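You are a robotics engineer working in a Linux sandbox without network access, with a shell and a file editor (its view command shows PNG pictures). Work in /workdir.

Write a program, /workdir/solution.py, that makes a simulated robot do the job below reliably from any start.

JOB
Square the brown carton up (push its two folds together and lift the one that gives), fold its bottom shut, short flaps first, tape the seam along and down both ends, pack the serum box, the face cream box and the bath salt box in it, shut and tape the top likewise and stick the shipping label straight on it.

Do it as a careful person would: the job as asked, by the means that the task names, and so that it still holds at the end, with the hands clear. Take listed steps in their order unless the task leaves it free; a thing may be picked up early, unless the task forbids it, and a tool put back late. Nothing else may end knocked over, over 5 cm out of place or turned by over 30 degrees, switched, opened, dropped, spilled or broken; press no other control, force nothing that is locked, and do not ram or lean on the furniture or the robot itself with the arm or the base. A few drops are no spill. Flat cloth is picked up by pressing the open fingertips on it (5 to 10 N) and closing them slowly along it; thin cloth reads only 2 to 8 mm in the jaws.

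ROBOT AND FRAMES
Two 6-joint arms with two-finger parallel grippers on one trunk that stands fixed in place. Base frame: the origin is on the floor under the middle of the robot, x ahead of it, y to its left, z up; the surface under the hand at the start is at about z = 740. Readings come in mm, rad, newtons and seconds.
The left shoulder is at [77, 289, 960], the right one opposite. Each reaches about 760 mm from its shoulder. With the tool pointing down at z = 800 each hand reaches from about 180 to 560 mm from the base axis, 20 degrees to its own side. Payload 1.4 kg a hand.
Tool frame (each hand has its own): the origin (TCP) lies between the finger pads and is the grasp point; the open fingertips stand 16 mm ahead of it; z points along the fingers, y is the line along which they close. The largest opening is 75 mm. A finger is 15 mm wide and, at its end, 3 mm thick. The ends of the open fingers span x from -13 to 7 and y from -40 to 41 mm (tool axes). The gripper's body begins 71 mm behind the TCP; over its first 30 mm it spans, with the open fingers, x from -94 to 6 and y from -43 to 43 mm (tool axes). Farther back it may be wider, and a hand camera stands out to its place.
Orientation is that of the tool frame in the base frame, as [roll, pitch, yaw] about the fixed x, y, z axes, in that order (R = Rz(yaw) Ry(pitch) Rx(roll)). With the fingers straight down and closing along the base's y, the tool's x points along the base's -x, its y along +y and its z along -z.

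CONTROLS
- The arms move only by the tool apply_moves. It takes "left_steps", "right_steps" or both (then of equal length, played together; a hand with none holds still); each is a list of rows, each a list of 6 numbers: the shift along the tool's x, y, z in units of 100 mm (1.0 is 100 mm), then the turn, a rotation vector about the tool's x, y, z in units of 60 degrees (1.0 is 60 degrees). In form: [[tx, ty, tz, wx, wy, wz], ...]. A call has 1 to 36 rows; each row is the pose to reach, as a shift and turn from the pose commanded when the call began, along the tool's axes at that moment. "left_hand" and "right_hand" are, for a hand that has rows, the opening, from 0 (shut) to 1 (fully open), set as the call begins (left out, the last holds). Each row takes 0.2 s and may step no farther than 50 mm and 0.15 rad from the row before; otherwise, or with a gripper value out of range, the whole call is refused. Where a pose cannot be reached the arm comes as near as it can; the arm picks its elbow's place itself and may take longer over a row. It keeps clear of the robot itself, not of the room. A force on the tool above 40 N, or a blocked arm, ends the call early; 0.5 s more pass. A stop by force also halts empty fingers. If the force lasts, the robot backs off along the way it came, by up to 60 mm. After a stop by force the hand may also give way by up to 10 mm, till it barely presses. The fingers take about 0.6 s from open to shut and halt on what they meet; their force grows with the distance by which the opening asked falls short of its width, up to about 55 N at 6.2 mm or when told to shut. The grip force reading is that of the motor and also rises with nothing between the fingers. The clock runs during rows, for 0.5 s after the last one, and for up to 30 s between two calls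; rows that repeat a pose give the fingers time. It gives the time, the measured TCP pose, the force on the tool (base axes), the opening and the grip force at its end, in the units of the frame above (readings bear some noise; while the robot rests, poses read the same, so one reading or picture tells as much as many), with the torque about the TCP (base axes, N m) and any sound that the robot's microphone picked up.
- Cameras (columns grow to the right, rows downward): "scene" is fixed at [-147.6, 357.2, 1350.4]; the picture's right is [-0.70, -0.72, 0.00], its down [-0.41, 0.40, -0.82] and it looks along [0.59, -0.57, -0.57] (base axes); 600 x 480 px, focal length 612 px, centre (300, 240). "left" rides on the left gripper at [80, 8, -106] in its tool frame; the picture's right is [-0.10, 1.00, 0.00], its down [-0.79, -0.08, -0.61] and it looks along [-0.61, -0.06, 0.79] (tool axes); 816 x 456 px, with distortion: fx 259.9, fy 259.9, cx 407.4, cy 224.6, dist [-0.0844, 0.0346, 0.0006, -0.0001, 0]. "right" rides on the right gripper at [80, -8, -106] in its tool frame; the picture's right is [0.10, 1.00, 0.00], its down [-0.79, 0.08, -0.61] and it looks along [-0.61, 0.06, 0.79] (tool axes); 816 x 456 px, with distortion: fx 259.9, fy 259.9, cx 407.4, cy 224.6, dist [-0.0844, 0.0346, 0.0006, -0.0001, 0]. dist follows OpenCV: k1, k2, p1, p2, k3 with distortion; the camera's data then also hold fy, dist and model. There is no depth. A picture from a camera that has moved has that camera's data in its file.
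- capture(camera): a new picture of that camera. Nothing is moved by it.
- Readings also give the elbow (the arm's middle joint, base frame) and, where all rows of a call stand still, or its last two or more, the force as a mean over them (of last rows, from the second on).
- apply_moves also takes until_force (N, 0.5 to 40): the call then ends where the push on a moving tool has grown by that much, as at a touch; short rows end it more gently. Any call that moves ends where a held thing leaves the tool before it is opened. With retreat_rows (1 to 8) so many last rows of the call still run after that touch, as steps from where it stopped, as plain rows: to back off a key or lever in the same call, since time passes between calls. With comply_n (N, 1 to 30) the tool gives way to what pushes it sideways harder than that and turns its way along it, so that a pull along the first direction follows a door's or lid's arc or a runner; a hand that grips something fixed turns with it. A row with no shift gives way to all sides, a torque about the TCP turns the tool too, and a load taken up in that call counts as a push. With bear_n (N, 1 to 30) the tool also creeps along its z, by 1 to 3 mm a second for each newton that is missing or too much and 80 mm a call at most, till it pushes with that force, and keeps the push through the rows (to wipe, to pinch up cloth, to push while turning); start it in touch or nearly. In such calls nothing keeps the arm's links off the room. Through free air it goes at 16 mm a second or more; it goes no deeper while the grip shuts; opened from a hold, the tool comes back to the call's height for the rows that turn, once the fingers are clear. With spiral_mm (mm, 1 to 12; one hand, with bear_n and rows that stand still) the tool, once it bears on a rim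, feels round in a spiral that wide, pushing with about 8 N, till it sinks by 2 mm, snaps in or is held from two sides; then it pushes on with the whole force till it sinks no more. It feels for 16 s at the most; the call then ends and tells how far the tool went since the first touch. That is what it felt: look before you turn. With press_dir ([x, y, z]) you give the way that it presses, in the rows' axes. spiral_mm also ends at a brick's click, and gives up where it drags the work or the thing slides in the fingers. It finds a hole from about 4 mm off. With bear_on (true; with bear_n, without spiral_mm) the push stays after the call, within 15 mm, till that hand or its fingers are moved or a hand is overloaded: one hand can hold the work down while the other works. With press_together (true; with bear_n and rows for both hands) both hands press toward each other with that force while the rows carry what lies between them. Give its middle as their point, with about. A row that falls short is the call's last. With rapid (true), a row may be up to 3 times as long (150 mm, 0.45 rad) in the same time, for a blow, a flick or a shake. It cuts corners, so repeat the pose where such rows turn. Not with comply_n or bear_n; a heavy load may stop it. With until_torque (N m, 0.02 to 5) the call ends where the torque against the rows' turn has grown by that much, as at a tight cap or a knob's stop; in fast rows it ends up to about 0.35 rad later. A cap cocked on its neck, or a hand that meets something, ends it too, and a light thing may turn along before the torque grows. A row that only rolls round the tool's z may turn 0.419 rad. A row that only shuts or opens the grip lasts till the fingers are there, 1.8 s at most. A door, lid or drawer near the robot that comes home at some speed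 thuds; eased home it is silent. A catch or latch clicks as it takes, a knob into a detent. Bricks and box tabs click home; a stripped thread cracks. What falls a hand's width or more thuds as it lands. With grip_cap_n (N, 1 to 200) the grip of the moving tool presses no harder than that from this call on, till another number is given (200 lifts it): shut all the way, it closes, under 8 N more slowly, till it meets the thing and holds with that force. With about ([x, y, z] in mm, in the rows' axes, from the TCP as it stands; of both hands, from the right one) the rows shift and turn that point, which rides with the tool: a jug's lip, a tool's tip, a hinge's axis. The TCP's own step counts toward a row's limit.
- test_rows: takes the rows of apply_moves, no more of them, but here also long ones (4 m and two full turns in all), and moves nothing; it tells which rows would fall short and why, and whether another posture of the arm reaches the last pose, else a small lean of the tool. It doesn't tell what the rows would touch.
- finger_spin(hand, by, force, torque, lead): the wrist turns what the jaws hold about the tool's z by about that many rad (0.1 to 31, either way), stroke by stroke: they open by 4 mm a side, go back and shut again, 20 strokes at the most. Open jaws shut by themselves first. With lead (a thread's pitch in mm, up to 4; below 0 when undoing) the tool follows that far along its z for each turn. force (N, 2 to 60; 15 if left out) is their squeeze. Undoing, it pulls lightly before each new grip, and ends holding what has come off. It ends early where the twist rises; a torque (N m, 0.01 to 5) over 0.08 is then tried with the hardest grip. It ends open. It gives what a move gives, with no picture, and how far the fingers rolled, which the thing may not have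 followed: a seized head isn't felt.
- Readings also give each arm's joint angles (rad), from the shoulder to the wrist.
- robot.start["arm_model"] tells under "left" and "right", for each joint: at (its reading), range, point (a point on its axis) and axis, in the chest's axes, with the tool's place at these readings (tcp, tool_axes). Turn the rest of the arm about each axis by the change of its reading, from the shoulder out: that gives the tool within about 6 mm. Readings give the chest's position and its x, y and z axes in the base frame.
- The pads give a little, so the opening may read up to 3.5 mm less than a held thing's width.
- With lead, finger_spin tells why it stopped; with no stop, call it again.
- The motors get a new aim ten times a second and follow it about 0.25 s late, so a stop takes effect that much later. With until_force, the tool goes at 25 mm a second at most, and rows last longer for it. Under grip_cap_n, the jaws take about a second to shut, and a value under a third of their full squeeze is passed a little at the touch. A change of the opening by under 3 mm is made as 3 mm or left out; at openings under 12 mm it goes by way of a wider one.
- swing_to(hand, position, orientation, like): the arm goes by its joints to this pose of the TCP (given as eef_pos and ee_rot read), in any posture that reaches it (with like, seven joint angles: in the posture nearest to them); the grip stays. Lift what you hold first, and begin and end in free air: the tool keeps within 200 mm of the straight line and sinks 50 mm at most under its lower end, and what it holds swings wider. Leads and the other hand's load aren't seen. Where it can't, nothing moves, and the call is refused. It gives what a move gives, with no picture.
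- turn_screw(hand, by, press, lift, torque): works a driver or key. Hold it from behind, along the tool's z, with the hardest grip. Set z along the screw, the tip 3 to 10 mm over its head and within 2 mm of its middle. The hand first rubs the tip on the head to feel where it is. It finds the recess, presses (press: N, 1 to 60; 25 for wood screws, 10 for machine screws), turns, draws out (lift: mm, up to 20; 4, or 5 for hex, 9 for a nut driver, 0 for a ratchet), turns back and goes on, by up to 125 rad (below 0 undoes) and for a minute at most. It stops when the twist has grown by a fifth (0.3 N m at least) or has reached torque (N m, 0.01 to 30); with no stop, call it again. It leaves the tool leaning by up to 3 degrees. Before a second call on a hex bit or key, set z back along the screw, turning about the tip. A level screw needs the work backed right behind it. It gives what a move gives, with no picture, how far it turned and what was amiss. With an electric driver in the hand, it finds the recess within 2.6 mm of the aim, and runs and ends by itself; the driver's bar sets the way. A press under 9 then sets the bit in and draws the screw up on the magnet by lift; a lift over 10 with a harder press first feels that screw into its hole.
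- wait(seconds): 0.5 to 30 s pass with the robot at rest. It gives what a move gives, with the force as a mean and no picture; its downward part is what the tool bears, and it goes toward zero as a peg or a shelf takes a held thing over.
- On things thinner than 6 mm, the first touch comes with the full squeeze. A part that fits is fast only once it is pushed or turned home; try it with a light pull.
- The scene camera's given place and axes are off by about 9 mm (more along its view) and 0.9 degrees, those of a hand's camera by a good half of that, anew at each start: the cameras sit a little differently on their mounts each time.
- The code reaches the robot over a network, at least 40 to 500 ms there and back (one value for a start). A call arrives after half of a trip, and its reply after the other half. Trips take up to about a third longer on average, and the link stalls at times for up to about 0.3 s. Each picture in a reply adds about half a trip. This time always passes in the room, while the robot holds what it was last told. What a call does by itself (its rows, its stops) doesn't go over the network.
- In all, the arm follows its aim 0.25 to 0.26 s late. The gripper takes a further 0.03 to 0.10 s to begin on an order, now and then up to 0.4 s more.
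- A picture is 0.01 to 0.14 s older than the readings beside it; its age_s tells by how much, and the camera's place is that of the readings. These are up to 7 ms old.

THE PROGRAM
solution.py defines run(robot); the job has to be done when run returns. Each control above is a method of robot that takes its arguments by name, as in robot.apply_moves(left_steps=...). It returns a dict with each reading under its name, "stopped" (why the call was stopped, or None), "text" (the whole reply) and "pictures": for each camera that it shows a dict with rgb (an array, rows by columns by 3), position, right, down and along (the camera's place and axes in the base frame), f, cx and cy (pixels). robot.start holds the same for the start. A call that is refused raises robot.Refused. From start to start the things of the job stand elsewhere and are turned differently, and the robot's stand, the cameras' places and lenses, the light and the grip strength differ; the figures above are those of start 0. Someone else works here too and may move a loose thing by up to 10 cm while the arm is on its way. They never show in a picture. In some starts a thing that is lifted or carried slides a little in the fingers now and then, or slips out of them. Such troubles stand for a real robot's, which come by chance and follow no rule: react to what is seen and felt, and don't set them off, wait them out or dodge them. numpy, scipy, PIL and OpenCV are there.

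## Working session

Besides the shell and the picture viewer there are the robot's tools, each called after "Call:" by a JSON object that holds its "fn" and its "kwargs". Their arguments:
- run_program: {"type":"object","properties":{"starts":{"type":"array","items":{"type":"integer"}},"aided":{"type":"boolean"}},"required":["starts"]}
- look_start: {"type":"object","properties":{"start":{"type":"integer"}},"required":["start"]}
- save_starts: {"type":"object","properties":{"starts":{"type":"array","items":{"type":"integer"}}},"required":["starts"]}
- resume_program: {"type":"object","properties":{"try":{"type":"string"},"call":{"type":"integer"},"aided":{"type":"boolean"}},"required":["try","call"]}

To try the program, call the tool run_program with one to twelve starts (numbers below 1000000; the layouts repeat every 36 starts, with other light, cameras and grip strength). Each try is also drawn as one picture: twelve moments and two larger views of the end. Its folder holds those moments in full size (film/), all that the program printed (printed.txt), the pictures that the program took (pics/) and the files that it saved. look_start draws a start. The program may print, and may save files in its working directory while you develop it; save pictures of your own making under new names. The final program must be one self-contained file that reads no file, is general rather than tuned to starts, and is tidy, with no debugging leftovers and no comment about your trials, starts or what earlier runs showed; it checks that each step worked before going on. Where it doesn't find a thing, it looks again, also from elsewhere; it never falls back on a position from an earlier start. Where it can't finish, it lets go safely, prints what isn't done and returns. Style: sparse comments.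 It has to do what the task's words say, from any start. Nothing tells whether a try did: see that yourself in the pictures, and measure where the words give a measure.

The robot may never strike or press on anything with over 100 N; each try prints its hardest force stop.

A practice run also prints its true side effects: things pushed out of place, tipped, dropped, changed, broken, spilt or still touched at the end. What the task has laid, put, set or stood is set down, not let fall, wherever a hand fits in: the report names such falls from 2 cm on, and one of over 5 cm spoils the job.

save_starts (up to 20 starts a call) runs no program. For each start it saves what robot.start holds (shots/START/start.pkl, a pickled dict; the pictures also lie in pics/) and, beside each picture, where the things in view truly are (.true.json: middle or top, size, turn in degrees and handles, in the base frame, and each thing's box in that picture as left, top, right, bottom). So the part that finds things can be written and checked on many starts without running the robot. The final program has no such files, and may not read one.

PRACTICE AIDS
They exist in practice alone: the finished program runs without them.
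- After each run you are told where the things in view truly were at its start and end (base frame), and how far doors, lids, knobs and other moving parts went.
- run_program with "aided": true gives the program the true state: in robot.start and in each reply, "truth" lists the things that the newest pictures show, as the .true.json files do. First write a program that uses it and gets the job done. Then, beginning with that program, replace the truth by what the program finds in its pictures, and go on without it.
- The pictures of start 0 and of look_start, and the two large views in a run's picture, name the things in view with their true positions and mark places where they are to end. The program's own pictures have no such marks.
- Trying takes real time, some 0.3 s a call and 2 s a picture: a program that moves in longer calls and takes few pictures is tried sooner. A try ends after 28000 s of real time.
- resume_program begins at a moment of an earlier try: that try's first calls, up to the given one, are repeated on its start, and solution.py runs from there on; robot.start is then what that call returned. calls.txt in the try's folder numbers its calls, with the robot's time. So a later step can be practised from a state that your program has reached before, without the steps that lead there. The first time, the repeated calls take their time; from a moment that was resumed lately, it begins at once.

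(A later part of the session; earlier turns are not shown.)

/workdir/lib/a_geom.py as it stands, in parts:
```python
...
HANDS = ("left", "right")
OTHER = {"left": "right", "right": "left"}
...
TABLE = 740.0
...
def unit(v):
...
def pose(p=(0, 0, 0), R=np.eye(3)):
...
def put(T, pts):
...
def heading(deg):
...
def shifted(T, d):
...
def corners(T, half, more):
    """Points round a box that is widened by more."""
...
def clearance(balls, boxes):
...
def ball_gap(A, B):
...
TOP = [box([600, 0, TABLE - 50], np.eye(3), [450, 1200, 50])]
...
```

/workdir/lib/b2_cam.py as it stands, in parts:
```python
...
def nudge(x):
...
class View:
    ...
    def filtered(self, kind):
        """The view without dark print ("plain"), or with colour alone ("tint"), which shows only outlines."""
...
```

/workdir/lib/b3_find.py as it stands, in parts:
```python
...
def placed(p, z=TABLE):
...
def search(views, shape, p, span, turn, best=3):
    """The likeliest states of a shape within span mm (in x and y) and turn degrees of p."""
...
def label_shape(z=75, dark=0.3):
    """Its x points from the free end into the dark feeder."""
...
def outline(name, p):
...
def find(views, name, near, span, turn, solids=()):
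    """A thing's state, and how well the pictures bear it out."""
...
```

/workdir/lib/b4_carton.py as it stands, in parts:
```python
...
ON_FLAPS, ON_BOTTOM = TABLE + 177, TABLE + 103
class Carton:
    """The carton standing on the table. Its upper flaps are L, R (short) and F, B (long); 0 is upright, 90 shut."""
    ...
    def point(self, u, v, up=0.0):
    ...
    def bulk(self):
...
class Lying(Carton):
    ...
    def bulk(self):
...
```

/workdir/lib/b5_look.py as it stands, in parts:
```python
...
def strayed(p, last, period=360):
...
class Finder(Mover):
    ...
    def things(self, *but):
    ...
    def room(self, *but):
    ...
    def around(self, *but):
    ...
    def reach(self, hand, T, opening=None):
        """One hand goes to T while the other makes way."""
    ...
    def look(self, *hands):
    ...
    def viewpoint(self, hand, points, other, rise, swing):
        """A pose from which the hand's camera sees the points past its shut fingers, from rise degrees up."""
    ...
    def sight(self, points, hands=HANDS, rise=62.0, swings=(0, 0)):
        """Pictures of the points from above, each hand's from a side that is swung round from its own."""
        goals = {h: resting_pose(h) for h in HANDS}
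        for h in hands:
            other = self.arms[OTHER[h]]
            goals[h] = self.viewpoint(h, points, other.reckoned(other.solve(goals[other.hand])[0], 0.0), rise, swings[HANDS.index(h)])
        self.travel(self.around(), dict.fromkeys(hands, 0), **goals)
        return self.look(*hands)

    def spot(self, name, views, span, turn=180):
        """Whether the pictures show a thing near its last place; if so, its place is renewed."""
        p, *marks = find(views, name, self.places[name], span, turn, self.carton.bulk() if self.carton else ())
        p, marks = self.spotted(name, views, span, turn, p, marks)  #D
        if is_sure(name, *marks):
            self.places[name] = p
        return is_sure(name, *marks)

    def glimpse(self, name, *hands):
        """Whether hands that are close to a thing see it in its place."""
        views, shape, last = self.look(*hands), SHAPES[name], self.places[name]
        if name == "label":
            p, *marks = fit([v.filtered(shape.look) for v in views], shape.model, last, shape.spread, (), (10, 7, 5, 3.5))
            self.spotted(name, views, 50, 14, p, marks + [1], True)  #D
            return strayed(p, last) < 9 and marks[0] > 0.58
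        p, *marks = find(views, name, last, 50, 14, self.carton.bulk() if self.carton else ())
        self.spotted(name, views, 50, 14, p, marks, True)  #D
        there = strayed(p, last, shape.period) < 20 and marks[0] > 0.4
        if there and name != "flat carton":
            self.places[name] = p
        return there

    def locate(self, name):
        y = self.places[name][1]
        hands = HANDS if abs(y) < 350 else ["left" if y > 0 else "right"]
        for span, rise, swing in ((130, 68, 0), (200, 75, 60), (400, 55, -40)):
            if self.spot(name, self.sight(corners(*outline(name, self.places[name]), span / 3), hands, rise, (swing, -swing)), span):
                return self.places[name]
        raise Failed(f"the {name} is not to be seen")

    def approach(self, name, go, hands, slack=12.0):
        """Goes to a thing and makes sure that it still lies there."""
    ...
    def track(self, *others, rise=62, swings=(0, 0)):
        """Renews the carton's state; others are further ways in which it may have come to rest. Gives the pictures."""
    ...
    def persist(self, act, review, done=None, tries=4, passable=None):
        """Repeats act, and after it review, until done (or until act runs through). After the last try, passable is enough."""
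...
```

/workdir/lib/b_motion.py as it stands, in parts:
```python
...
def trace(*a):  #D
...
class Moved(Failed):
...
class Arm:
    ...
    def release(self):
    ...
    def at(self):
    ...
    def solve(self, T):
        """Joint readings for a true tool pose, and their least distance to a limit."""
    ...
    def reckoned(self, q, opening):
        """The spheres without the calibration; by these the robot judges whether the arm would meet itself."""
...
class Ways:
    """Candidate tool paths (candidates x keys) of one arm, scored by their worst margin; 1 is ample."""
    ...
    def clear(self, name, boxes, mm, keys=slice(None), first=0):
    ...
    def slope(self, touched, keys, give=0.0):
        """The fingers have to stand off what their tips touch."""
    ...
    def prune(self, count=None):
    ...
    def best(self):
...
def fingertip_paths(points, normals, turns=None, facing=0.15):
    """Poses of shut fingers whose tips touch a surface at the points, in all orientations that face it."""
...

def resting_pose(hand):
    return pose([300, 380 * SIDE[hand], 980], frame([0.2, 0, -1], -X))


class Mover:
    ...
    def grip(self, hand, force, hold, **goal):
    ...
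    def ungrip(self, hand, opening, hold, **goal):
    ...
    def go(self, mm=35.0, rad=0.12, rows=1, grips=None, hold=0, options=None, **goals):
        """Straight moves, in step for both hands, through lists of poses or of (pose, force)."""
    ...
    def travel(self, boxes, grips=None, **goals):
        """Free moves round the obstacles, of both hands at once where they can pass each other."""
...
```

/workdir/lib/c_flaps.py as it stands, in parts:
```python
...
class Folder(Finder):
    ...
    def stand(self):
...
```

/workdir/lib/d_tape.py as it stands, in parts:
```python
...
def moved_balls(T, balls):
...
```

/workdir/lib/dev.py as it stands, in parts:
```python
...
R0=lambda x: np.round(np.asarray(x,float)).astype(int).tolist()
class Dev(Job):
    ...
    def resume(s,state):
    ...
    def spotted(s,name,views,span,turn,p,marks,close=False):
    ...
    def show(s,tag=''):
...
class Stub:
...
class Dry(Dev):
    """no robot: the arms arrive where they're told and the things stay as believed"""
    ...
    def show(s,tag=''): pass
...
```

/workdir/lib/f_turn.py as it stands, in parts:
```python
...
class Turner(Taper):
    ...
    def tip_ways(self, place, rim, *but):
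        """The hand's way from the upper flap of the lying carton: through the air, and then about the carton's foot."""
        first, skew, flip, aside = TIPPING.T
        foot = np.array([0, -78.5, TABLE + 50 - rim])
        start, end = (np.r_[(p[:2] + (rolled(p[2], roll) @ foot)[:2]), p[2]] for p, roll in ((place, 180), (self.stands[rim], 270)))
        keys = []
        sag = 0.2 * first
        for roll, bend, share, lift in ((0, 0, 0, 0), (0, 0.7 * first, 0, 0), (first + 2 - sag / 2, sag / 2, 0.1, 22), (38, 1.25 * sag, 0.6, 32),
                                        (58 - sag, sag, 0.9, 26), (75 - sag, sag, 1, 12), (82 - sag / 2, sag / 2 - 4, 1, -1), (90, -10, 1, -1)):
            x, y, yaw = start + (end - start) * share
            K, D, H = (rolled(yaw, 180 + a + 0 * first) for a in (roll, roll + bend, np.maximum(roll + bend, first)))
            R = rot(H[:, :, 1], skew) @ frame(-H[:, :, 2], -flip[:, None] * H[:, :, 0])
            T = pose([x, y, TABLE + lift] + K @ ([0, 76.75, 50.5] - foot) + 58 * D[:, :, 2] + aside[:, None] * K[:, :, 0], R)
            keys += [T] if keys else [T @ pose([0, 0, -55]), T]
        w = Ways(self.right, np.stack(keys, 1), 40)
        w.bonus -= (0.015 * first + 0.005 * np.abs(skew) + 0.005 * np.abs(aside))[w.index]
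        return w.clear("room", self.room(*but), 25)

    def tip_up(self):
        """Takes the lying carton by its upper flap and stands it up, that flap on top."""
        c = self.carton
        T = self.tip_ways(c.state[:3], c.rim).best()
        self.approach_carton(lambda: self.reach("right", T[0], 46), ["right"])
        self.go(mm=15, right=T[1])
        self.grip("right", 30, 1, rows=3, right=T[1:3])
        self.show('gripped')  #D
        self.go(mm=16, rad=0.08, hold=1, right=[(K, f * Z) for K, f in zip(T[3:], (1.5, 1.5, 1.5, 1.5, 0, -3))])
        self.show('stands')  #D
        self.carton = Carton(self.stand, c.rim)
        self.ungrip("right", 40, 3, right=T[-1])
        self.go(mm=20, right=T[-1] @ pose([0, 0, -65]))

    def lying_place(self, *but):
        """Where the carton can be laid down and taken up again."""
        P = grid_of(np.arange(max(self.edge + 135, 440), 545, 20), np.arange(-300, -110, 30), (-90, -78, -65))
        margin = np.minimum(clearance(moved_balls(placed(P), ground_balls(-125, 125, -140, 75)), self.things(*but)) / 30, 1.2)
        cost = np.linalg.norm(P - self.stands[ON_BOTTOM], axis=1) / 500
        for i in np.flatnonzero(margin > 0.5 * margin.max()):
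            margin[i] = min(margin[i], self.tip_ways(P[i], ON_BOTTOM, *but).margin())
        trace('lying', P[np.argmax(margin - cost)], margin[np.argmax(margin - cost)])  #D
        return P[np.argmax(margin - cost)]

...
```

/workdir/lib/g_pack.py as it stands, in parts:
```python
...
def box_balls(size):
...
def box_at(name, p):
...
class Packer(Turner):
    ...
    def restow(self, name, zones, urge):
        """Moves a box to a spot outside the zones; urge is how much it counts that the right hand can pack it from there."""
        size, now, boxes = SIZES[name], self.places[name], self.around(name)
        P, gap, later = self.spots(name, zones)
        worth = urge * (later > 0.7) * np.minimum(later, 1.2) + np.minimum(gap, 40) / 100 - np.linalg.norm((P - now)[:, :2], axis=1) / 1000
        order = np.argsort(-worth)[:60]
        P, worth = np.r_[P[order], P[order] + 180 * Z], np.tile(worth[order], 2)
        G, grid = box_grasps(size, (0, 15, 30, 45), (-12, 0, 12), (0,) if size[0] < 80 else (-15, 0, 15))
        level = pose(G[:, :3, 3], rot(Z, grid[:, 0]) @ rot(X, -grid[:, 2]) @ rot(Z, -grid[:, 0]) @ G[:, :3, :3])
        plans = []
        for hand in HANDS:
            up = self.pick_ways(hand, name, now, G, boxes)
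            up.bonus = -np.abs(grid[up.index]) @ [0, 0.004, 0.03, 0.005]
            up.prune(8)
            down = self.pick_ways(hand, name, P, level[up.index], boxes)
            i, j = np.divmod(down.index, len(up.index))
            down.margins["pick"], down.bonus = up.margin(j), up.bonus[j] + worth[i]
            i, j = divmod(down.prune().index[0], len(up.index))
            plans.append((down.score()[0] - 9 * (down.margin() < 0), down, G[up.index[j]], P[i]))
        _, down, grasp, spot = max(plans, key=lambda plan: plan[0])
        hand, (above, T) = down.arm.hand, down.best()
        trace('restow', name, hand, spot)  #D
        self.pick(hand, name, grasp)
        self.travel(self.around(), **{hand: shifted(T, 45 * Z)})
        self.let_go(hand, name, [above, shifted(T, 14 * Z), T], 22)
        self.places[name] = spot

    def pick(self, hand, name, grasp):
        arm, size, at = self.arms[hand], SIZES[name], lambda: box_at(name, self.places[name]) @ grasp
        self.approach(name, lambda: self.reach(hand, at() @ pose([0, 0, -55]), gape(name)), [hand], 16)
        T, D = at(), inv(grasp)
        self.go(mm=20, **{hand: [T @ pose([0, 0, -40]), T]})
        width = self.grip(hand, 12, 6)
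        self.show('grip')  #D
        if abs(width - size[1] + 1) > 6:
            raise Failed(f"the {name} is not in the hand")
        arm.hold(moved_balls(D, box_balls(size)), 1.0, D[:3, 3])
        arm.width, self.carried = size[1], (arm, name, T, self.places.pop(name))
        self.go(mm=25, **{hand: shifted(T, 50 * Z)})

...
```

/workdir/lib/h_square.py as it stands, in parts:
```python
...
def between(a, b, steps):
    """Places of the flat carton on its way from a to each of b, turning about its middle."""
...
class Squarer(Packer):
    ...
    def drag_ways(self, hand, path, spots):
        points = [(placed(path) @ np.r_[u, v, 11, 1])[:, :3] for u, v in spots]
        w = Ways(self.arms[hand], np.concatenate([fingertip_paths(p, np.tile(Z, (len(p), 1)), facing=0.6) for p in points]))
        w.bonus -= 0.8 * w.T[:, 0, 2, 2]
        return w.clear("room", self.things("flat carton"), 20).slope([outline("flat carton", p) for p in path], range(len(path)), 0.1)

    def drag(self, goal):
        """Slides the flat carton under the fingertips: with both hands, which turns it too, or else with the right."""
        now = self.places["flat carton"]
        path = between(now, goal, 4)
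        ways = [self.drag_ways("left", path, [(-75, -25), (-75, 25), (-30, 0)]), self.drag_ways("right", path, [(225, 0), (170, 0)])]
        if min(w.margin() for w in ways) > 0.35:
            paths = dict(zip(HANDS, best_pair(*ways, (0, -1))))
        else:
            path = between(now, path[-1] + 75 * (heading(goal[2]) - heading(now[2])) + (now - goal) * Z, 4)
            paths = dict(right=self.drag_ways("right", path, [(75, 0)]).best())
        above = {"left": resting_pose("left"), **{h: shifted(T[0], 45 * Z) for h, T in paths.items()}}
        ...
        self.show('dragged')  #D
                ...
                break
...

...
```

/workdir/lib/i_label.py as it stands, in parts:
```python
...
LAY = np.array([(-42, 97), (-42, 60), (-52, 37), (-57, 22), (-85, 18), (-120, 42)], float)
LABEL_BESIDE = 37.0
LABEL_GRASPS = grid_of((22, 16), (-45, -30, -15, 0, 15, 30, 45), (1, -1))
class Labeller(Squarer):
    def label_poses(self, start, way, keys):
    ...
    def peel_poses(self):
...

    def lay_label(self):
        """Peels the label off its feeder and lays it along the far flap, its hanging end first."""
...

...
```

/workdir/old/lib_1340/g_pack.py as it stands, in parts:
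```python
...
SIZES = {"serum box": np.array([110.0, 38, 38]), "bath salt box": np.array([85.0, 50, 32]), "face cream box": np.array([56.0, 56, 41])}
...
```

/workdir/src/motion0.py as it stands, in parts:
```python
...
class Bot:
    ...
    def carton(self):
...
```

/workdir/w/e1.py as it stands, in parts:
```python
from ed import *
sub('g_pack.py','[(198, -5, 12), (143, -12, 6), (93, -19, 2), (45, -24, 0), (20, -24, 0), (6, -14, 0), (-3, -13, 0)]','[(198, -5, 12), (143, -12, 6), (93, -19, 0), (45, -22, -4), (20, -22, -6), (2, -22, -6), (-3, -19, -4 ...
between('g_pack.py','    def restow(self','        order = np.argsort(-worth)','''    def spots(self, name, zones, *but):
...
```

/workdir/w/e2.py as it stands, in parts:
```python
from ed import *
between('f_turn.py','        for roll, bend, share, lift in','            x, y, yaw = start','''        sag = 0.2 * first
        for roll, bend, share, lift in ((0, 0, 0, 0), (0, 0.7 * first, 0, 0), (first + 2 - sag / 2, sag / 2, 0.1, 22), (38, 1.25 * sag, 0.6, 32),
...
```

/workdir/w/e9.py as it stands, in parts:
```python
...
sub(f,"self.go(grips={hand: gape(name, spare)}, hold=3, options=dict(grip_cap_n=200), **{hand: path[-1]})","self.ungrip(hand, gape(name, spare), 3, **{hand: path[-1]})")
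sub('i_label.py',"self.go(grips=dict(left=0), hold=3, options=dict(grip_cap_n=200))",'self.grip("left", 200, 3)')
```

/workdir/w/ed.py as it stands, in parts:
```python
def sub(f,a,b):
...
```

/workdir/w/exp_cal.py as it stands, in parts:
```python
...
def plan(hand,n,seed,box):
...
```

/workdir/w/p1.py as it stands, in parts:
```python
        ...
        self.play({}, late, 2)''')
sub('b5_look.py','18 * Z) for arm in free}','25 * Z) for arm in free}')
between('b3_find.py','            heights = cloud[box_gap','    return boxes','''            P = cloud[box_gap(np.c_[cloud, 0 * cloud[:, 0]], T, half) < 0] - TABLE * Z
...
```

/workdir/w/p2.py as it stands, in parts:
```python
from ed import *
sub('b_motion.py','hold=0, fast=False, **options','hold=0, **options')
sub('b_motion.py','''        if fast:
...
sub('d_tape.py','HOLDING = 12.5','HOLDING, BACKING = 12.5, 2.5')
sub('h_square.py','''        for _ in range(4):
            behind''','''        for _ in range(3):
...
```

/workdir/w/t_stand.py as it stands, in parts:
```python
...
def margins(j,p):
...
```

```bash
cd /workdir/w; cat > e3.py <<'EOF'
from ed import *
between('f_turn.py','        self.go(mm=16, rad=0.08, hold=1, right=[(K, f * Z)','    def lying_place','''        self.go(mm=16, rad=0.08, hold=1, right=[(K, 1.5 * Z) for K in T[3:6]])
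        self.go(mm=14, rad=0.08, right=[(T[6], 1.5 * Z), T[7]])
        self.show('touches')  #D
        # A foot that has come down too far ahead bears the hand up.
        last = shifted(T[8], np.clip(2.5 * (self.right.at[2, 3] - T[7][2, 3] - 10), 0, 50) * heading(self.stand[2] + 90))
        self.go(mm=12, rad=0.08, hold=1, right=(last, -3 * Z))
        self.show('stands')  #D
        self.carton, away = Carton(self.stand, c.rim), shifted(last @ pose([0, 0, -65]), (self.right.at - last)[2, 3] * Z)
        self.ungrip("right", 40, 3, right=last)
        self.go(mm=20, right=away)

''')
sub('f_turn.py','''        keys = []
        sag = 0.2 * first
''','''        keys, sag = [], 0.2 * first
''')
# looking
between('b5_look.py','        goals = {h: resting_pose(h) for h in HANDS}\n        for h in hands','    def spot(','''        goals = {h: resting_pose(h) for h in HANDS}
        try:
            for h in hands:
                other = self.arms[OTHER[h]]
                goals[h] = self.viewpoint(h, points, other.reckoned(other.solve(goals[other.hand])[0], 0.0), rise, swings[HANDS.index(h)])
            self.travel(self.around(), dict.fromkeys(hands, 0), **goals)
        except Failed as why:
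            if isinstance(why, Stopped) or len(hands) == 1:
                raise
            return self.sight(points, ["left" if points[:, 1].mean() > -100 else "right"], rise, swings)
        return self.look(*hands)

''')
between('b5_look.py','        views, shape, last = self.look(*hands)','    def locate(','''        views, shape, last = self.look(*hands), SHAPES[name], self.places[name]
        fits = [] if name == "label" else [find(views, name, last, 50, 14, self.carton.bulk() if self.carton else ())]
        if name in ("label", *SIZES):
            fits.append(fit([v.filtered(shape.look) for v in views], shape.model, last, shape.spread, (), (10, 7, 5, 3.5)))
        p, share, *more = max(fits, key=lambda f: f[1])
        self.spotted(name, views, 50, 14, p, [share, *more, 1][:3], True)  #D
        there = strayed(p, last, shape.period) < (9 if name == "label" else 20) and share > (0.58 if name in ("label", *SIZES) else 0.4)
        if there and name in ("gun", *SIZES):
            self.places[name] = p
        return there

''')
sub('b5_look.py','hands = HANDS if abs(y) < 350 else ["left" if y > 0 else "right"]','hands = HANDS if -350 < y < 80 else ["left" if y > 0 else "right"]')
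# touching tops
sub('b_motion.py','''def resting_pose(hand):''','''def touch_ways(arm, paths, touched, boxes, facing=0.6):
    """Ways of the shut fingertips along any of the paths, on the level tops of the touched boxes."""
    w = Ways(arm, np.concatenate([fingertip_paths(p, np.tile(Z, (len(p), 1)), facing=facing) for p in paths]))
    w.bonus -= 0.8 * w.T[:, 0, 2, 2]
    return w.clear("room", boxes, 20).slope(touched, range(len(touched)), 0.1)


def resting_pose(hand):''')
between('h_square.py','        w = Ways(self.arms[hand], np.concatenate([fingertip_paths(p','    def drag(','''        return touch_ways(self.arms[hand], points, [outline("flat carton", p) for p in path], self.things("flat carton"))

''')
sub('g_pack.py','''        _, down, grasp, spot = max(plans, key=lambda plan: plan[0])
''','''        _, down, grasp, spot = max(plans, key=lambda plan: plan[0])
        if down.margins["pick"][0] < 0.1:
            self.nudge(name)
            raise Moved(f"the {name} had to be slid")
''')
sub('g_pack.py','''    def pick(self, hand, name, grasp):''','''    def nudge(self, name):
        """Slides a box that the fingers cannot get round away from its neighbours, under the fingertips."""
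        now, size, boxes = self.places[name], SIZES[name], self.around(name)
        steps = np.concatenate([far * heading(np.arange(0, 360, 20)) for far in (30, 50, 70)])
        P = now + np.linspace(0, 1, 5)[:, None] * steps[now[0] + steps[:, 0] > min(self.edge + 50, now[0]), None]
        gaps = clearance(moved_balls(box_at(name, P), box_balls(size)), boxes[1:])
        worth = np.minimum(gaps[:, -1], 55) + 4 * np.minimum(gaps.min(1), 10) - np.linalg.norm(P[:, -1] - now, axis=1) / 8
        path = P[worth.argmax(), ::2]
        tops = path * [1, 1, 0] + (TABLE + size[2]) * Z
        w = max((touch_ways(arm, [tops], [outline(name, p) for p in path], boxes) for arm in self.arms.values()), key=lambda w: w.score()[0])
        hand, T = w.arm.hand, w.best()
        trace('nudge', name, now, path[-1])  #D
        self.reach(hand, shifted(T[0], 45 * Z), 0)
        pull = 2 * unit(tops[-1] - tops[0])
        self.go(mm=10, rows=3, hold=1, **{hand: [T[0], (T[0], -4 * Z), *((K, pull - 4 * Z) for K in T[1:])]})
        self.show('nudged')  #D
        self.places[name] = path[-1]
        self.go(rows=2, **{hand: [self.arms[hand].at, shifted(T[-1], 45 * Z)]})
        self.locate(name)

    def pick(self, hand, name, grasp):''')
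between('i_label.py','    def lay_label(self)',None,'''    def press_ways(self, arm, points):
        return touch_ways(arm, [points], self.carton.bulk()[:1] * len(points), self.room(), 0.7)

    def lay_label(self):
        """Peels the label off its feeder and lays it along the far flap; the right hand holds its far end down while the left lets go."""
        c = self.carton
        lay = self.label_poses(c.point(0, LABEL_BESIDE), c.u, LAY)
        w = Ways(self.left, np.concatenate([self.peel_poses(), lay], 1), 26)
        w.bonus = np.abs(LABEL_GRASPS[w.index]) @ [0.03, -0.008, 0]
        w.clear("room", TOP + c.bulk(), 12, slice(5)).clear("things", self.things("label"), 12, slice(5)).best()
        lay, peel = lay[w.index[0]], lambda: self.peel_poses()[w.index[0]]
        hold = self.press_ways(self.right, c.point(36, LABEL_BESIDE, 2)[None])
        beside = self.left.reckoned(self.left.solve(lay[3])[0], 14.0)
        hold.margins["other"] = (ball_gap(self.right.reckoned(self.right.solve(hold.T[:, 0])[0], 0.0), beside) - 30) / 25
        (press,) = hold.prune().best()
        if not self.peeled:
            self.approach("label", lambda: self.reach("left", peel()[0], 26), ["left"], 16)
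            self.go(mm=12, hold=1, left=[peel()[0], peel()[1]])
            self.grip("left", 200, 3)
            self.show('label pinched')  #D
            self.go(mm=8, left=list(peel()[2:]))
            self.go(left=shifted(self.left.goal, 50 * Z))
        self.left.hold(np.array([[x, 0, z, 30.0] for x in (-20, 20) for z in (50, 100)]))
        try:
            self.reach("left", lay[0])
            self.go(mm=8, hold=1, left=list(lay[1:4]))
            self.show('label down')  #D
        finally:
            self.left.release()
        self.travel(self.around(), dict(right=0), right=shifted(press, 40 * Z))
        self.go(mm=10, rows=3, right=[press, (press, -8 * Z)])
        self.go(grips=dict(left=14), hold=2)
        self.go(mm=8, left=list(lay[4:]))
        self.show('label free')  #D
        self.go(rows=2, right=[press, shifted(press, 40 * Z)])

    def find_label(self):
        """The label's place on the carton, if it lies there."""
        c, shape = self.carton, label_shape(ON_BOTTOM - TABLE + 2, 0.0)
        views = self.sight(corners(*c.bulk()[0], 0), rise=70)
        plain = [v.filtered("plain") for v in views]
        p, score = search(plain, shape, np.r_[c.point(0, LABEL_BESIDE)[:2], c.yaw], 70, 45, 1)[0]
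        p, share, _ = fit(plain, shape.model, p, shape.spread)
        trace('label on carton', (p[:2] - c.centre) @ np.c_[c.u, c.v][:2], p[2] - c.yaw, share, score)  #D
        self.label_place = p if share > 0.3 and score > 0.75 else None

    def press_label(self):
        points = put(placed(self.label_place, ON_BOTTOM + 2), [[x, 0, 0] for x in (42, 0, -42)])
        w = max((self.press_ways(arm, points) for arm in self.arms.values()), key=lambda w: w.score()[0])
        hand, keys = w.arm.hand, w.best()
        self.reach(hand, shifted(keys[0], 30 * Z), 0)
        for T in keys:
            self.go(mm=12, rows=2, **{hand: [shifted(T, 18 * Z), T, (T, -7 * Z), (T, -7 * Z), T, shifted(T, 18 * Z)]})

    def label(self):
        def review():
            self.find_label()
            if self.label_place is None:
                self.track()
                # A label that is neither on the carton nor on the feeder still sticks to the fingers.
                self.peeled = not self.spot("label", self.sight(corners(*outline("label", self.places["label"]), 40), ["right"]), 130)

        self.label_place, self.peeled = None, False
        self.persist(self.lay_label, review, lambda: self.label_place is not None, 3)
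        self.persist(self.press_label, self.find_label)
''')
EOF
python e3.py; cat > t_35.py <<'EOF'
from lload import *
d=Dry(Stub()).resume('095_start35/state49'); d.places['bath salt box']=np.array([503.,29,84]); d.carried=None
try: d.restow('bath salt box',[],.8)
except Moved as e: print(e); d.restow('bath salt box',[],.8)
for st in ('095_start46/state394','095_start78/state'+sorted([int(x[5:-4]) for x in os.listdir('/workdir/runs/095_start78') if x.startswith('state')])[-8].__str__()):
    d=Dry(Stub()).resume(st); print(st,R0(d.carton.state)); d.label()
    d.peeled=True; d.sight(corners(*outline("label", d.places["label"]), 40), ["right"])
EOF
python t_35.py
```

```text
    way left l:reac1.9,trun16.2,room1.3,slop2.9
    nudge bath salt box [503.0, 29.0, 84.0] [456.0, 11.9, 84.0]
    way left l:reac2.9,trun5.4,othe5.2,room1.4
    way right r:reac2.9,trun16.2,othe1.3,room2.3
the bath salt box had to be slid
    way left l:reac2.0,trun11.6,room1.2,pick1.2
    restow bath salt box left [428.0, -15.0, 210.0]
095_start46/state394 [490, -234, -46, 0, 90, 90, 90, 90]
    way left l:reac2.2,trun6.1,room4.8,thin5.8
    way right r:reac1.7,trun16.2,room5.2,slop2.8,othe1.6
    way left l:reac1.8,trun13.4,othe1.6,room4.2
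    way right r:reac1.3,trun11.8,othe1.3,room3.4
    way right r:reac2.0,trun16.2,room5.2,slop3.4
    way right r:reac1.7,trun16.2,othe6.3,room5.7
095_start78/state306 [474, -247, -45, -2, 94, 94, 46, 44]
    way left l:reac2.2,trun2.7,room2.5,thin7.1
    way right r:reac1.4,trun16.2,room5.2,slop-3.2,othe1.4
    RETRY the hand cannot get there
    way left l:reac1.9,trun14.5,othe1.9,room4.6
    way right r:reac2.0,trun16.2,othe2.4,room5.7
    way right r:reac0.8,trun16.2,room5.2,slop-3.2
    RETRY the hand cannot get there
    way left l:reac1.9,trun14.5,othe1.9,room4.6
    way right r:reac2.0,trun16.2,othe2.4,room5.7
    way right r:reac0.8,trun16.2,room5.2,slop-3.2
    RETRY the hand cannot get there
    way left l:reac1.9,trun14.5,othe1.9,room4.6
    way right r:reac2.0,trun16.2,othe2.4,room5.7
    way right r:reac0.8,trun16.2,room5.2,slop-3.2
    RETRY the hand cannot get there
    way left l:reac1.9,trun14.5,othe1.9,room4.6
    way right r:reac2.0,trun16.2,othe2.4,room5.7
    way right r:reac0.8,trun16.2,room5.2,slop-3.2
    RETRY the hand cannot get there
    way left l:reac1.9,trun14.5,othe1.9,room4.6
    way right r:reac2.0,trun16.2,othe2.4,room5.7Traceback (most recent call last):
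  File "/workdir/w/t_35.py", line 6, in <module>
    d=Dry(Stub()).resume(st); print(st,R0(d.carton.state)); d.label()
                                                            ~~~~~~~^^
  File "/workdir/lib/i_label.py", line 89, in label
    self.persist(self.press_label, self.find_label)
    ~~~~~~~~~~~~^^^^^^^^^^^^^^^^^^^^^^^^^^^^^^^^^^^
  File "/workdir/lib/b5_look.py", line 199, in persist
    raise Failed("it did not work in several tries")
b_motion.Failed: it did not work in several tries
```

```bash
cd /workdir; ls; wc -l lib/*.py; cat w/dryall.sh; cat w/stub.py
```

```text
final.py
lib
old
pics
runs
shots
solution.py
src
start0
w
   226 lib/a_geom.py
   197 lib/b2_cam.py
   255 lib/b3_find.py
   169 lib/b4_carton.py
   199 lib/b5_look.py
   356 lib/b_motion.py
   175 lib/c_flaps.py
   229 lib/d_tape.py
   140 lib/dev.py
   136 lib/f_turn.py
   202 lib/g_pack.py
   218 lib/h_square.py
    89 lib/i_label.py
    53 lib/j_job.py
  2644 total
cd /workdir; for k in ${@:-0 1 3 4 6 9 11 17 22 23 30 32}; do python lib/dev.py $k; done > w/dryA.txt 2>&1; grep -E "layout|RETRY|failed|CURVE|flat | stand |views|Error" w/dryA.txt | cut -c1-120 | tr '\n' ' ' | sed 's/######## /\n/g; s/, /,/g; s/  */ /g; s/\.0//g'; echo
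import sys; sys.path.insert(0,'/workdir/lib')
from dev import *
def run(robot):
    Dev(robot).logged()
```

```bash
cd /workdir; time bash w/dryall.sh 0 4 6 23 2>&1 | tail -40
```

```text
layout 0 stand 917 [452,-210,-48] 0.9 2 stand 843 [490,-232,-45] 1 1.2 flat [471,-199,-131] [463,-224,-74] 1.3 views 78 calls 258 t 747.7 
layout 4 stand 917 [452,-254,-45] 0.4 0.4 stand 843 [452,-276,-52] 0.5 0.5 flat [407,-317,-90] [414,-340,-77] 1 views 78 calls 257 t 740 
layout 6 stand 917 [452,-232,-48] 0.6 0.6 stand 843 [476,-254,-45] 0.7 0.8 flat [420,-288,-68] [430,-299,-79] 1 views 77 calls 248 t 719.8 
layout 23 stand 917 [452,-232,-48] 0.9 1.1 stand 843 [476,-232,-45] 0.8 0.9 flat [335,-254,-57] [414,-299,-74] 1.1 views 78 calls 257 t 742.2 
real	2m40.638s
user	2m38.633s
sys	0m2.662s
```

```bash
cd /workdir; cp w/stub.py solution.py; cat solution.py
```

```text
import sys; sys.path.insert(0,'/workdir/lib')
from dev import *
def run(robot):
    Dev(robot).logged()
```

Call:
{"fn": "run_program", "kwargs": {"starts": [35,51,65,40,46,71,76,87,101,44,48,57], "aided": true}}

```text
start 35: the program ran to its end; ended at 877 s after 382 calls; force stops 0; side effects: none; picture: runs/099_start35/film.png
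truly, at the start (base frame, mm): brown carton middle [443.0, -223.0, 742.0], turned -82.0 degrees; serum box middle [348.0, 77.0, 759.0], turned -55.0 degrees; brown carton inside top [399.0, -230.0, 818.0], turned -82.0 degrees; face cream box middle [470.0, 135.0, 760.0], turned -90.0 degrees; bath salt box middle [495.0, -33.0, 756.0], turned -95.0 degrees; shipping label middle [599.0, 60.0, 815.0], turned -90.0 degrees; brown carton left bottom flap middle [354.0, -201.0, 748.0], turned to 0.0 degrees (shut 90.0, open 0.0); brown carton front bottom flap middle [355.0, -236.0, 742.0], turned to 0.0 degrees (shut 90.0, open 0.0); brown carton left wall middle [438.0, -189.0, 748.0], turned to 2.0 degrees (shut 90.0, open 0.0); brown carton back bottom flap middle [377.0, -384.0, 751.0], turned to 0.0 degrees (shut 90.0, open 0.0); brown carton back wall middle [465.0, -372.0, 751.0], turned to 178.0 degrees (shut 90.0, open 0.0); brown carton right bottom flap middle [386.0, -419.0, 744.0], turned to -0.0 degrees (shut 90.0, open 0.0); brown carton left top flap middle [522.0, -177.0, 748.0], turned to 0.0 degrees (shut 90.0, open 0.0); brown carton front top flap middle [531.0, -211.0, 742.0], turned to 0.0 degrees (shut 90.0, open 0.0); brown carton right wall middle [470.0, -407.0, 744.0], turned to 2.0 degrees (shut 90.0, open 0.0); brown carton back top flap middle [553.0, -359.0, 751.0], turned to 0.0 degrees (shut 90.0, open 0.0)
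truly, at the end (base frame, mm): brown carton middle [537.0, -171.0, 792.0], turned -45.0 degrees; shipping label middle [515.0, -201.0, 845.0], turned -137.0 degrees; brown carton back top flap middle [459.0, -256.0, 843.0], turned to 90.4 degrees (shut 90.0, open 0.0); brown carton back wall middle [432.0, -283.0, 792.0], turned to 92.4 degrees (shut 90.0, open 0.0); brown carton left top flap middle [434.0, -174.0, 834.0], turned to 97.2 degrees (shut 90.0, open 0.0); brown carton right top flap middle [536.0, -281.0, 836.0], turned to 95.4 degrees (shut 90.0, open 0.0); brown carton front top flap middle [510.0, -198.0, 843.0], turned to 90.5 degrees (shut 90.0, open 0.0); brown carton left wall middle [406.0, -148.0, 792.0], turned to 87.6 degrees (shut 90.0, open 0.0); brown carton right wall middle [563.0, -307.0, 792.0], turned to 87.6 degrees (shut 90.0, open 0.0); red tape gun middle [483.0, -621.0, 769.0], turned -1.0 degrees
truly, parts that move: brown carton left bottom flap turns from 90 (shut) to 0 (open) degrees: 0 at the start, 0 to 160.3 on the way, 89.7 at the end; brown carton front bottom flap turns from 90 (shut) to 0 (open) degrees: 0 at the start, -12.5 to 90.4 on the way, 90 at the end; brown carton left wall turns from 90 (shut) to 0 (open) degrees: 2 at the start, 2 to 135 on the way, 87.6 at the end; brown carton back bottom flap turns from 90 (shut) to 0 (open) degrees: 0 at the start, -27.8 to 90.4 on the way, 90 at the end; brown carton back wall turns from 90 (shut) to 0 (open) degrees: 178 at the start, 45 to 178 on the way, 92.4 at the end; brown carton right bottom flap turns from 90 (shut) to 0 (open) degrees: -0 at the start, -0 to 159.8 on the way, 89.7 at the end; brown carton left top flap turns from 90 (shut) to 0 (open) degrees: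 0 at the start, -14.8 to 161.6 on the way, 97.2 at the end; brown carton front top flap turns from 90 (shut) to 0 (open) degrees: 0 at the start, -21.9 to 90.5 on the way, 90.5 at the end
calls 382 t 876.9 truth used | 0 | MOVED the serum box has moved | done

start 51: the program ran to its end; ended at 964 s after 406 calls; force stops 0; side effects: none; picture: runs/099_start51/film.png
truly, at the start (base frame, mm): brown carton middle [573.0, -269.0, 742.0], turned -117.0 degrees; serum box middle [420.0, 46.0, 759.0], turned 167.0 degrees; brown carton inside top [534.0, -249.0, 818.0], turned -117.0 degrees; face cream box middle [557.0, 139.0, 760.0], turned -95.0 degrees; bath salt box middle [538.0, -18.0, 756.0], turned -118.0 degrees; shipping label middle [670.0, -7.0, 815.0], turned -94.0 degrees; brown carton back bottom flap middle [426.0, -362.0, 751.0], turned to 0.0 degrees (shut 90.0, open 0.0); brown carton right bottom flap middle [413.0, -395.0, 744.0], turned to -0.0 degrees (shut 90.0, open 0.0); brown carton front bottom flap middle [494.0, -229.0, 742.0], turned to 0.0 degrees (shut 90.0, open 0.0); brown carton left bottom flap middle [514.0, -199.0, 748.0], turned to 0.0 degrees (shut 90.0, open 0.0); brown carton back wall middle [505.0, -403.0, 751.0], turned to 178.0 degrees (shut 90.0, open 0.0); brown carton left wall middle [589.0, -238.0, 748.0], turned to 2.0 degrees (shut 90.0, open 0.0); brown carton back top flap middle [584.0, -443.0, 751.0], turned to 0.0 degrees (shut 90.0, open 0.0); brown carton front top flap middle [652.0, -310.0, 742.0], turned to 0.0 degrees (shut 90.0, open 0.0); brown carton left top flap middle [665.0, -277.0, 748.0], turned to 0.0 degrees (shut 90.0, open 0.0)
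truly, at the end (base frame, mm): brown carton middle [532.0, -183.0, 792.0], turned -45.0 degrees; shipping label middle [507.0, -213.0, 845.0], turned -137.0 degrees; brown carton back top flap middle [454.0, -268.0, 843.0], turned to 90.4 degrees (shut 90.0, open 0.0); brown carton back wall middle [427.0, -295.0, 792.0], turned to 92.3 degrees (shut 90.0, open 0.0); brown carton left top flap middle [429.0, -185.0, 836.0], turned to 94.2 degrees (shut 90.0, open 0.0); brown carton right top flap middle [530.0, -292.0, 836.0], turned to 94.6 degrees (shut 90.0, open 0.0); brown carton front top flap middle [505.0, -210.0, 843.0], turned to 90.4 degrees (shut 90.0, open 0.0); brown carton left wall middle [401.0, -159.0, 792.0], turned to 87.7 degrees (shut 90.0, open 0.0); brown carton right wall middle [558.0, -318.0, 792.0], turned to 87.7 degrees (shut 90.0, open 0.0); red tape gun middle [577.0, -621.0, 769.0], turned -8.0 degrees
truly, parts that move: brown carton back bottom flap turns from 90 (shut) to 0 (open) degrees: 0 at the start, -27.8 to 90.3 on the way, 90 at the end; brown carton right bottom flap turns from 90 (shut) to 0 (open) degrees: -0 at the start, -0 to 159.7 on the way, 89.7 at the end; brown carton front bottom flap turns from 90 (shut) to 0 (open) degrees: 0 at the start, -13.3 to 90.3 on the way, 90 at the end; brown carton left bottom flap turns from 90 (shut) to 0 (open) degrees: 0 at the start, 0 to 162.5 on the way, 89.7 at the end; brown carton back wall turns from 90 (shut) to 0 (open) degrees: 178 at the start, 45 to 178 on the way, 92.3 at the end; brown carton left wall turns from 90 (shut) to 0 (open) degrees: 2 at the start, 2 to 135 on the way, 87.7 at the end; brown carton back top flap turns from 90 (shut) to 0 (open) degrees: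 0 at the start, -14.4 to 90.5 on the way, 90.4 at the end; brown carton front top flap turns from 90 (shut) to 0 (open) degrees: 0 at the start, -20.1 to 90.4 on the way, 90.4 at the end
calls 406 t 963.5 truth used | 0 | MOVED the carton has moved | MOVED the serum box has moved | done

start 65: the program ran to its end; ended at 939 s after 440 calls; force stops 0; side effects: none; picture: runs/099_start65/film.png
truly, at the start (base frame, mm): brown carton middle [424.0, -235.0, 742.0], turned -103.0 degrees; serum box middle [252.0, 80.0, 759.0], turned -102.0 degrees; brown carton inside top [381.0, -225.0, 818.0], turned -103.0 degrees; face cream box middle [345.0, 141.0, 760.0], turned -85.0 degrees; bath salt box middle [397.0, 18.0, 756.0], turned -70.0 degrees; shipping label middle [500.0, 3.0, 815.0], turned -75.0 degrees; brown carton left bottom flap middle [350.0, -181.0, 748.0], turned to 0.0 degrees (shut 90.0, open 0.0); brown carton front bottom flap middle [338.0, -215.0, 742.0], turned to 0.0 degrees (shut 90.0, open 0.0); brown carton left wall middle [432.0, -200.0, 748.0], turned to 2.0 degrees (shut 90.0, open 0.0); brown carton back bottom flap middle [304.0, -361.0, 751.0], turned to 0.0 degrees (shut 90.0, open 0.0); brown carton right bottom flap middle [300.0, -396.0, 744.0], turned to -0.0 degrees (shut 90.0, open 0.0); brown carton back wall middle [390.0, -381.0, 751.0], turned to 178.0 degrees (shut 90.0, open 0.0); brown carton left top flap middle [515.0, -220.0, 748.0], turned to 0.0 degrees (shut 90.0, open 0.0); brown carton front top flap middle [511.0, -255.0, 742.0], turned to 0.0 degrees (shut 90.0, open 0.0); brown carton right wall middle [382.0, -415.0, 744.0], turned to 2.0 degrees (shut 90.0, open 0.0); face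 oil bottle middle [600.0, 505.0, 777.0], turned -90.0 degrees
truly, at the end (base frame, mm): brown carton middle [478.0, -141.0, 792.0], turned -57.0 degrees; serum box middle [402.0, -190.0, 803.0], turned -147.0 degrees; shipping label middle [500.0, 3.0, 815.0], turned -75.0 degrees; brown carton back top flap middle [384.0, -207.0, 843.0], turned to 90.6 degrees (shut 90.0, open 0.0); brown carton right top flap middle [454.0, -247.0, 834.0], turned to 98.2 degrees (shut 90.0, open 0.0); brown carton back wall middle [351.0, -228.0, 792.0], turned to 91.7 degrees (shut 90.0, open 0.0); brown carton right wall middle [475.0, -278.0, 792.0], turned to 88.3 degrees (shut 90.0, open 0.0); brown carton front top flap middle [446.0, -162.0, 843.0], turned to 90.4 degrees (shut 90.0, open 0.0); brown carton left top flap middle [376.0, -122.0, 837.0], turned to 93.1 degrees (shut 90.0, open 0.0); red tape gun middle [373.0, -593.0, 769.0], turned 1.0 degrees; brown carton left wall middle [354.0, -91.0, 792.0], turned to 88.3 degrees (shut 90.0, open 0.0); face oil bottle middle [600.0, 505.0, 777.0], turned -90.0 degrees; pink pyjama shorts middle [621.0, 284.0, 781.0], its own corners (two of the hem, then the upper outer ends) [[577.0, 299.0, 745.0], [585.0, 188.0, 746.0], [698.0, 184.0, 745.0], [720.0, 313.0, 747.0]], the middle of its top edge [649.0, 218.0, 745.0], 17% lying open; washing basket middle [625.0, 264.0, 780.0], turned -90.0 degrees; wrapped face soap middle [595.0, 590.0, 759.0], turned -90.0 degrees
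truly, parts that move: brown carton left bottom flap turns from 90 (shut) to 0 (open) degrees: 0 at the start, 0 to 158.3 on the way, 89.7 at the end; brown carton front bottom flap turns from 90 (shut) to 0 (open) degrees: 0 at the start, -11.7 to 90 on the way, 90 at the end; brown carton left wall turns from 90 (shut) to 0 (open) degrees: 2 at the start, 2 to 135 on the way, 88.3 at the end; brown carton back bottom flap turns from 90 (shut) to 0 (open) degrees: 0 at the start, -30.2 to 90.3 on the way, 90 at the end; brown carton right bottom flap turns from 90 (shut) to 0 (open) degrees: -0 at the start, -0 to 159.6 on the way, 89.7 at the end; brown carton back wall turns from 90 (shut) to 0 (open) degrees: 178 at the start, 45 to 178 on the way, 91.7 at the end; brown carton left top flap turns from 90 (shut) to 0 (open) degrees: 0 at the start, -14.9 to 157.7 on the way, 93.1 at the end; brown carton front top flap turns from 90 (shut) to 0 (open) degrees: 0 at the start, -21.3 to 90.4 on the way, 90.4 at the end
calls 440 t 938.7 truth used | 0 | RETRY the hand cannot get there | RETRY the hand cannot get there | RETRY it did not work in several tries | taping its top failed: it did not work in several tries | not done: taping its top, sticking the label on

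start 40: the program ran to its end; ended at 708 s after 329 calls; force stops 0; side effects: none; picture: runs/099_start40/film.png
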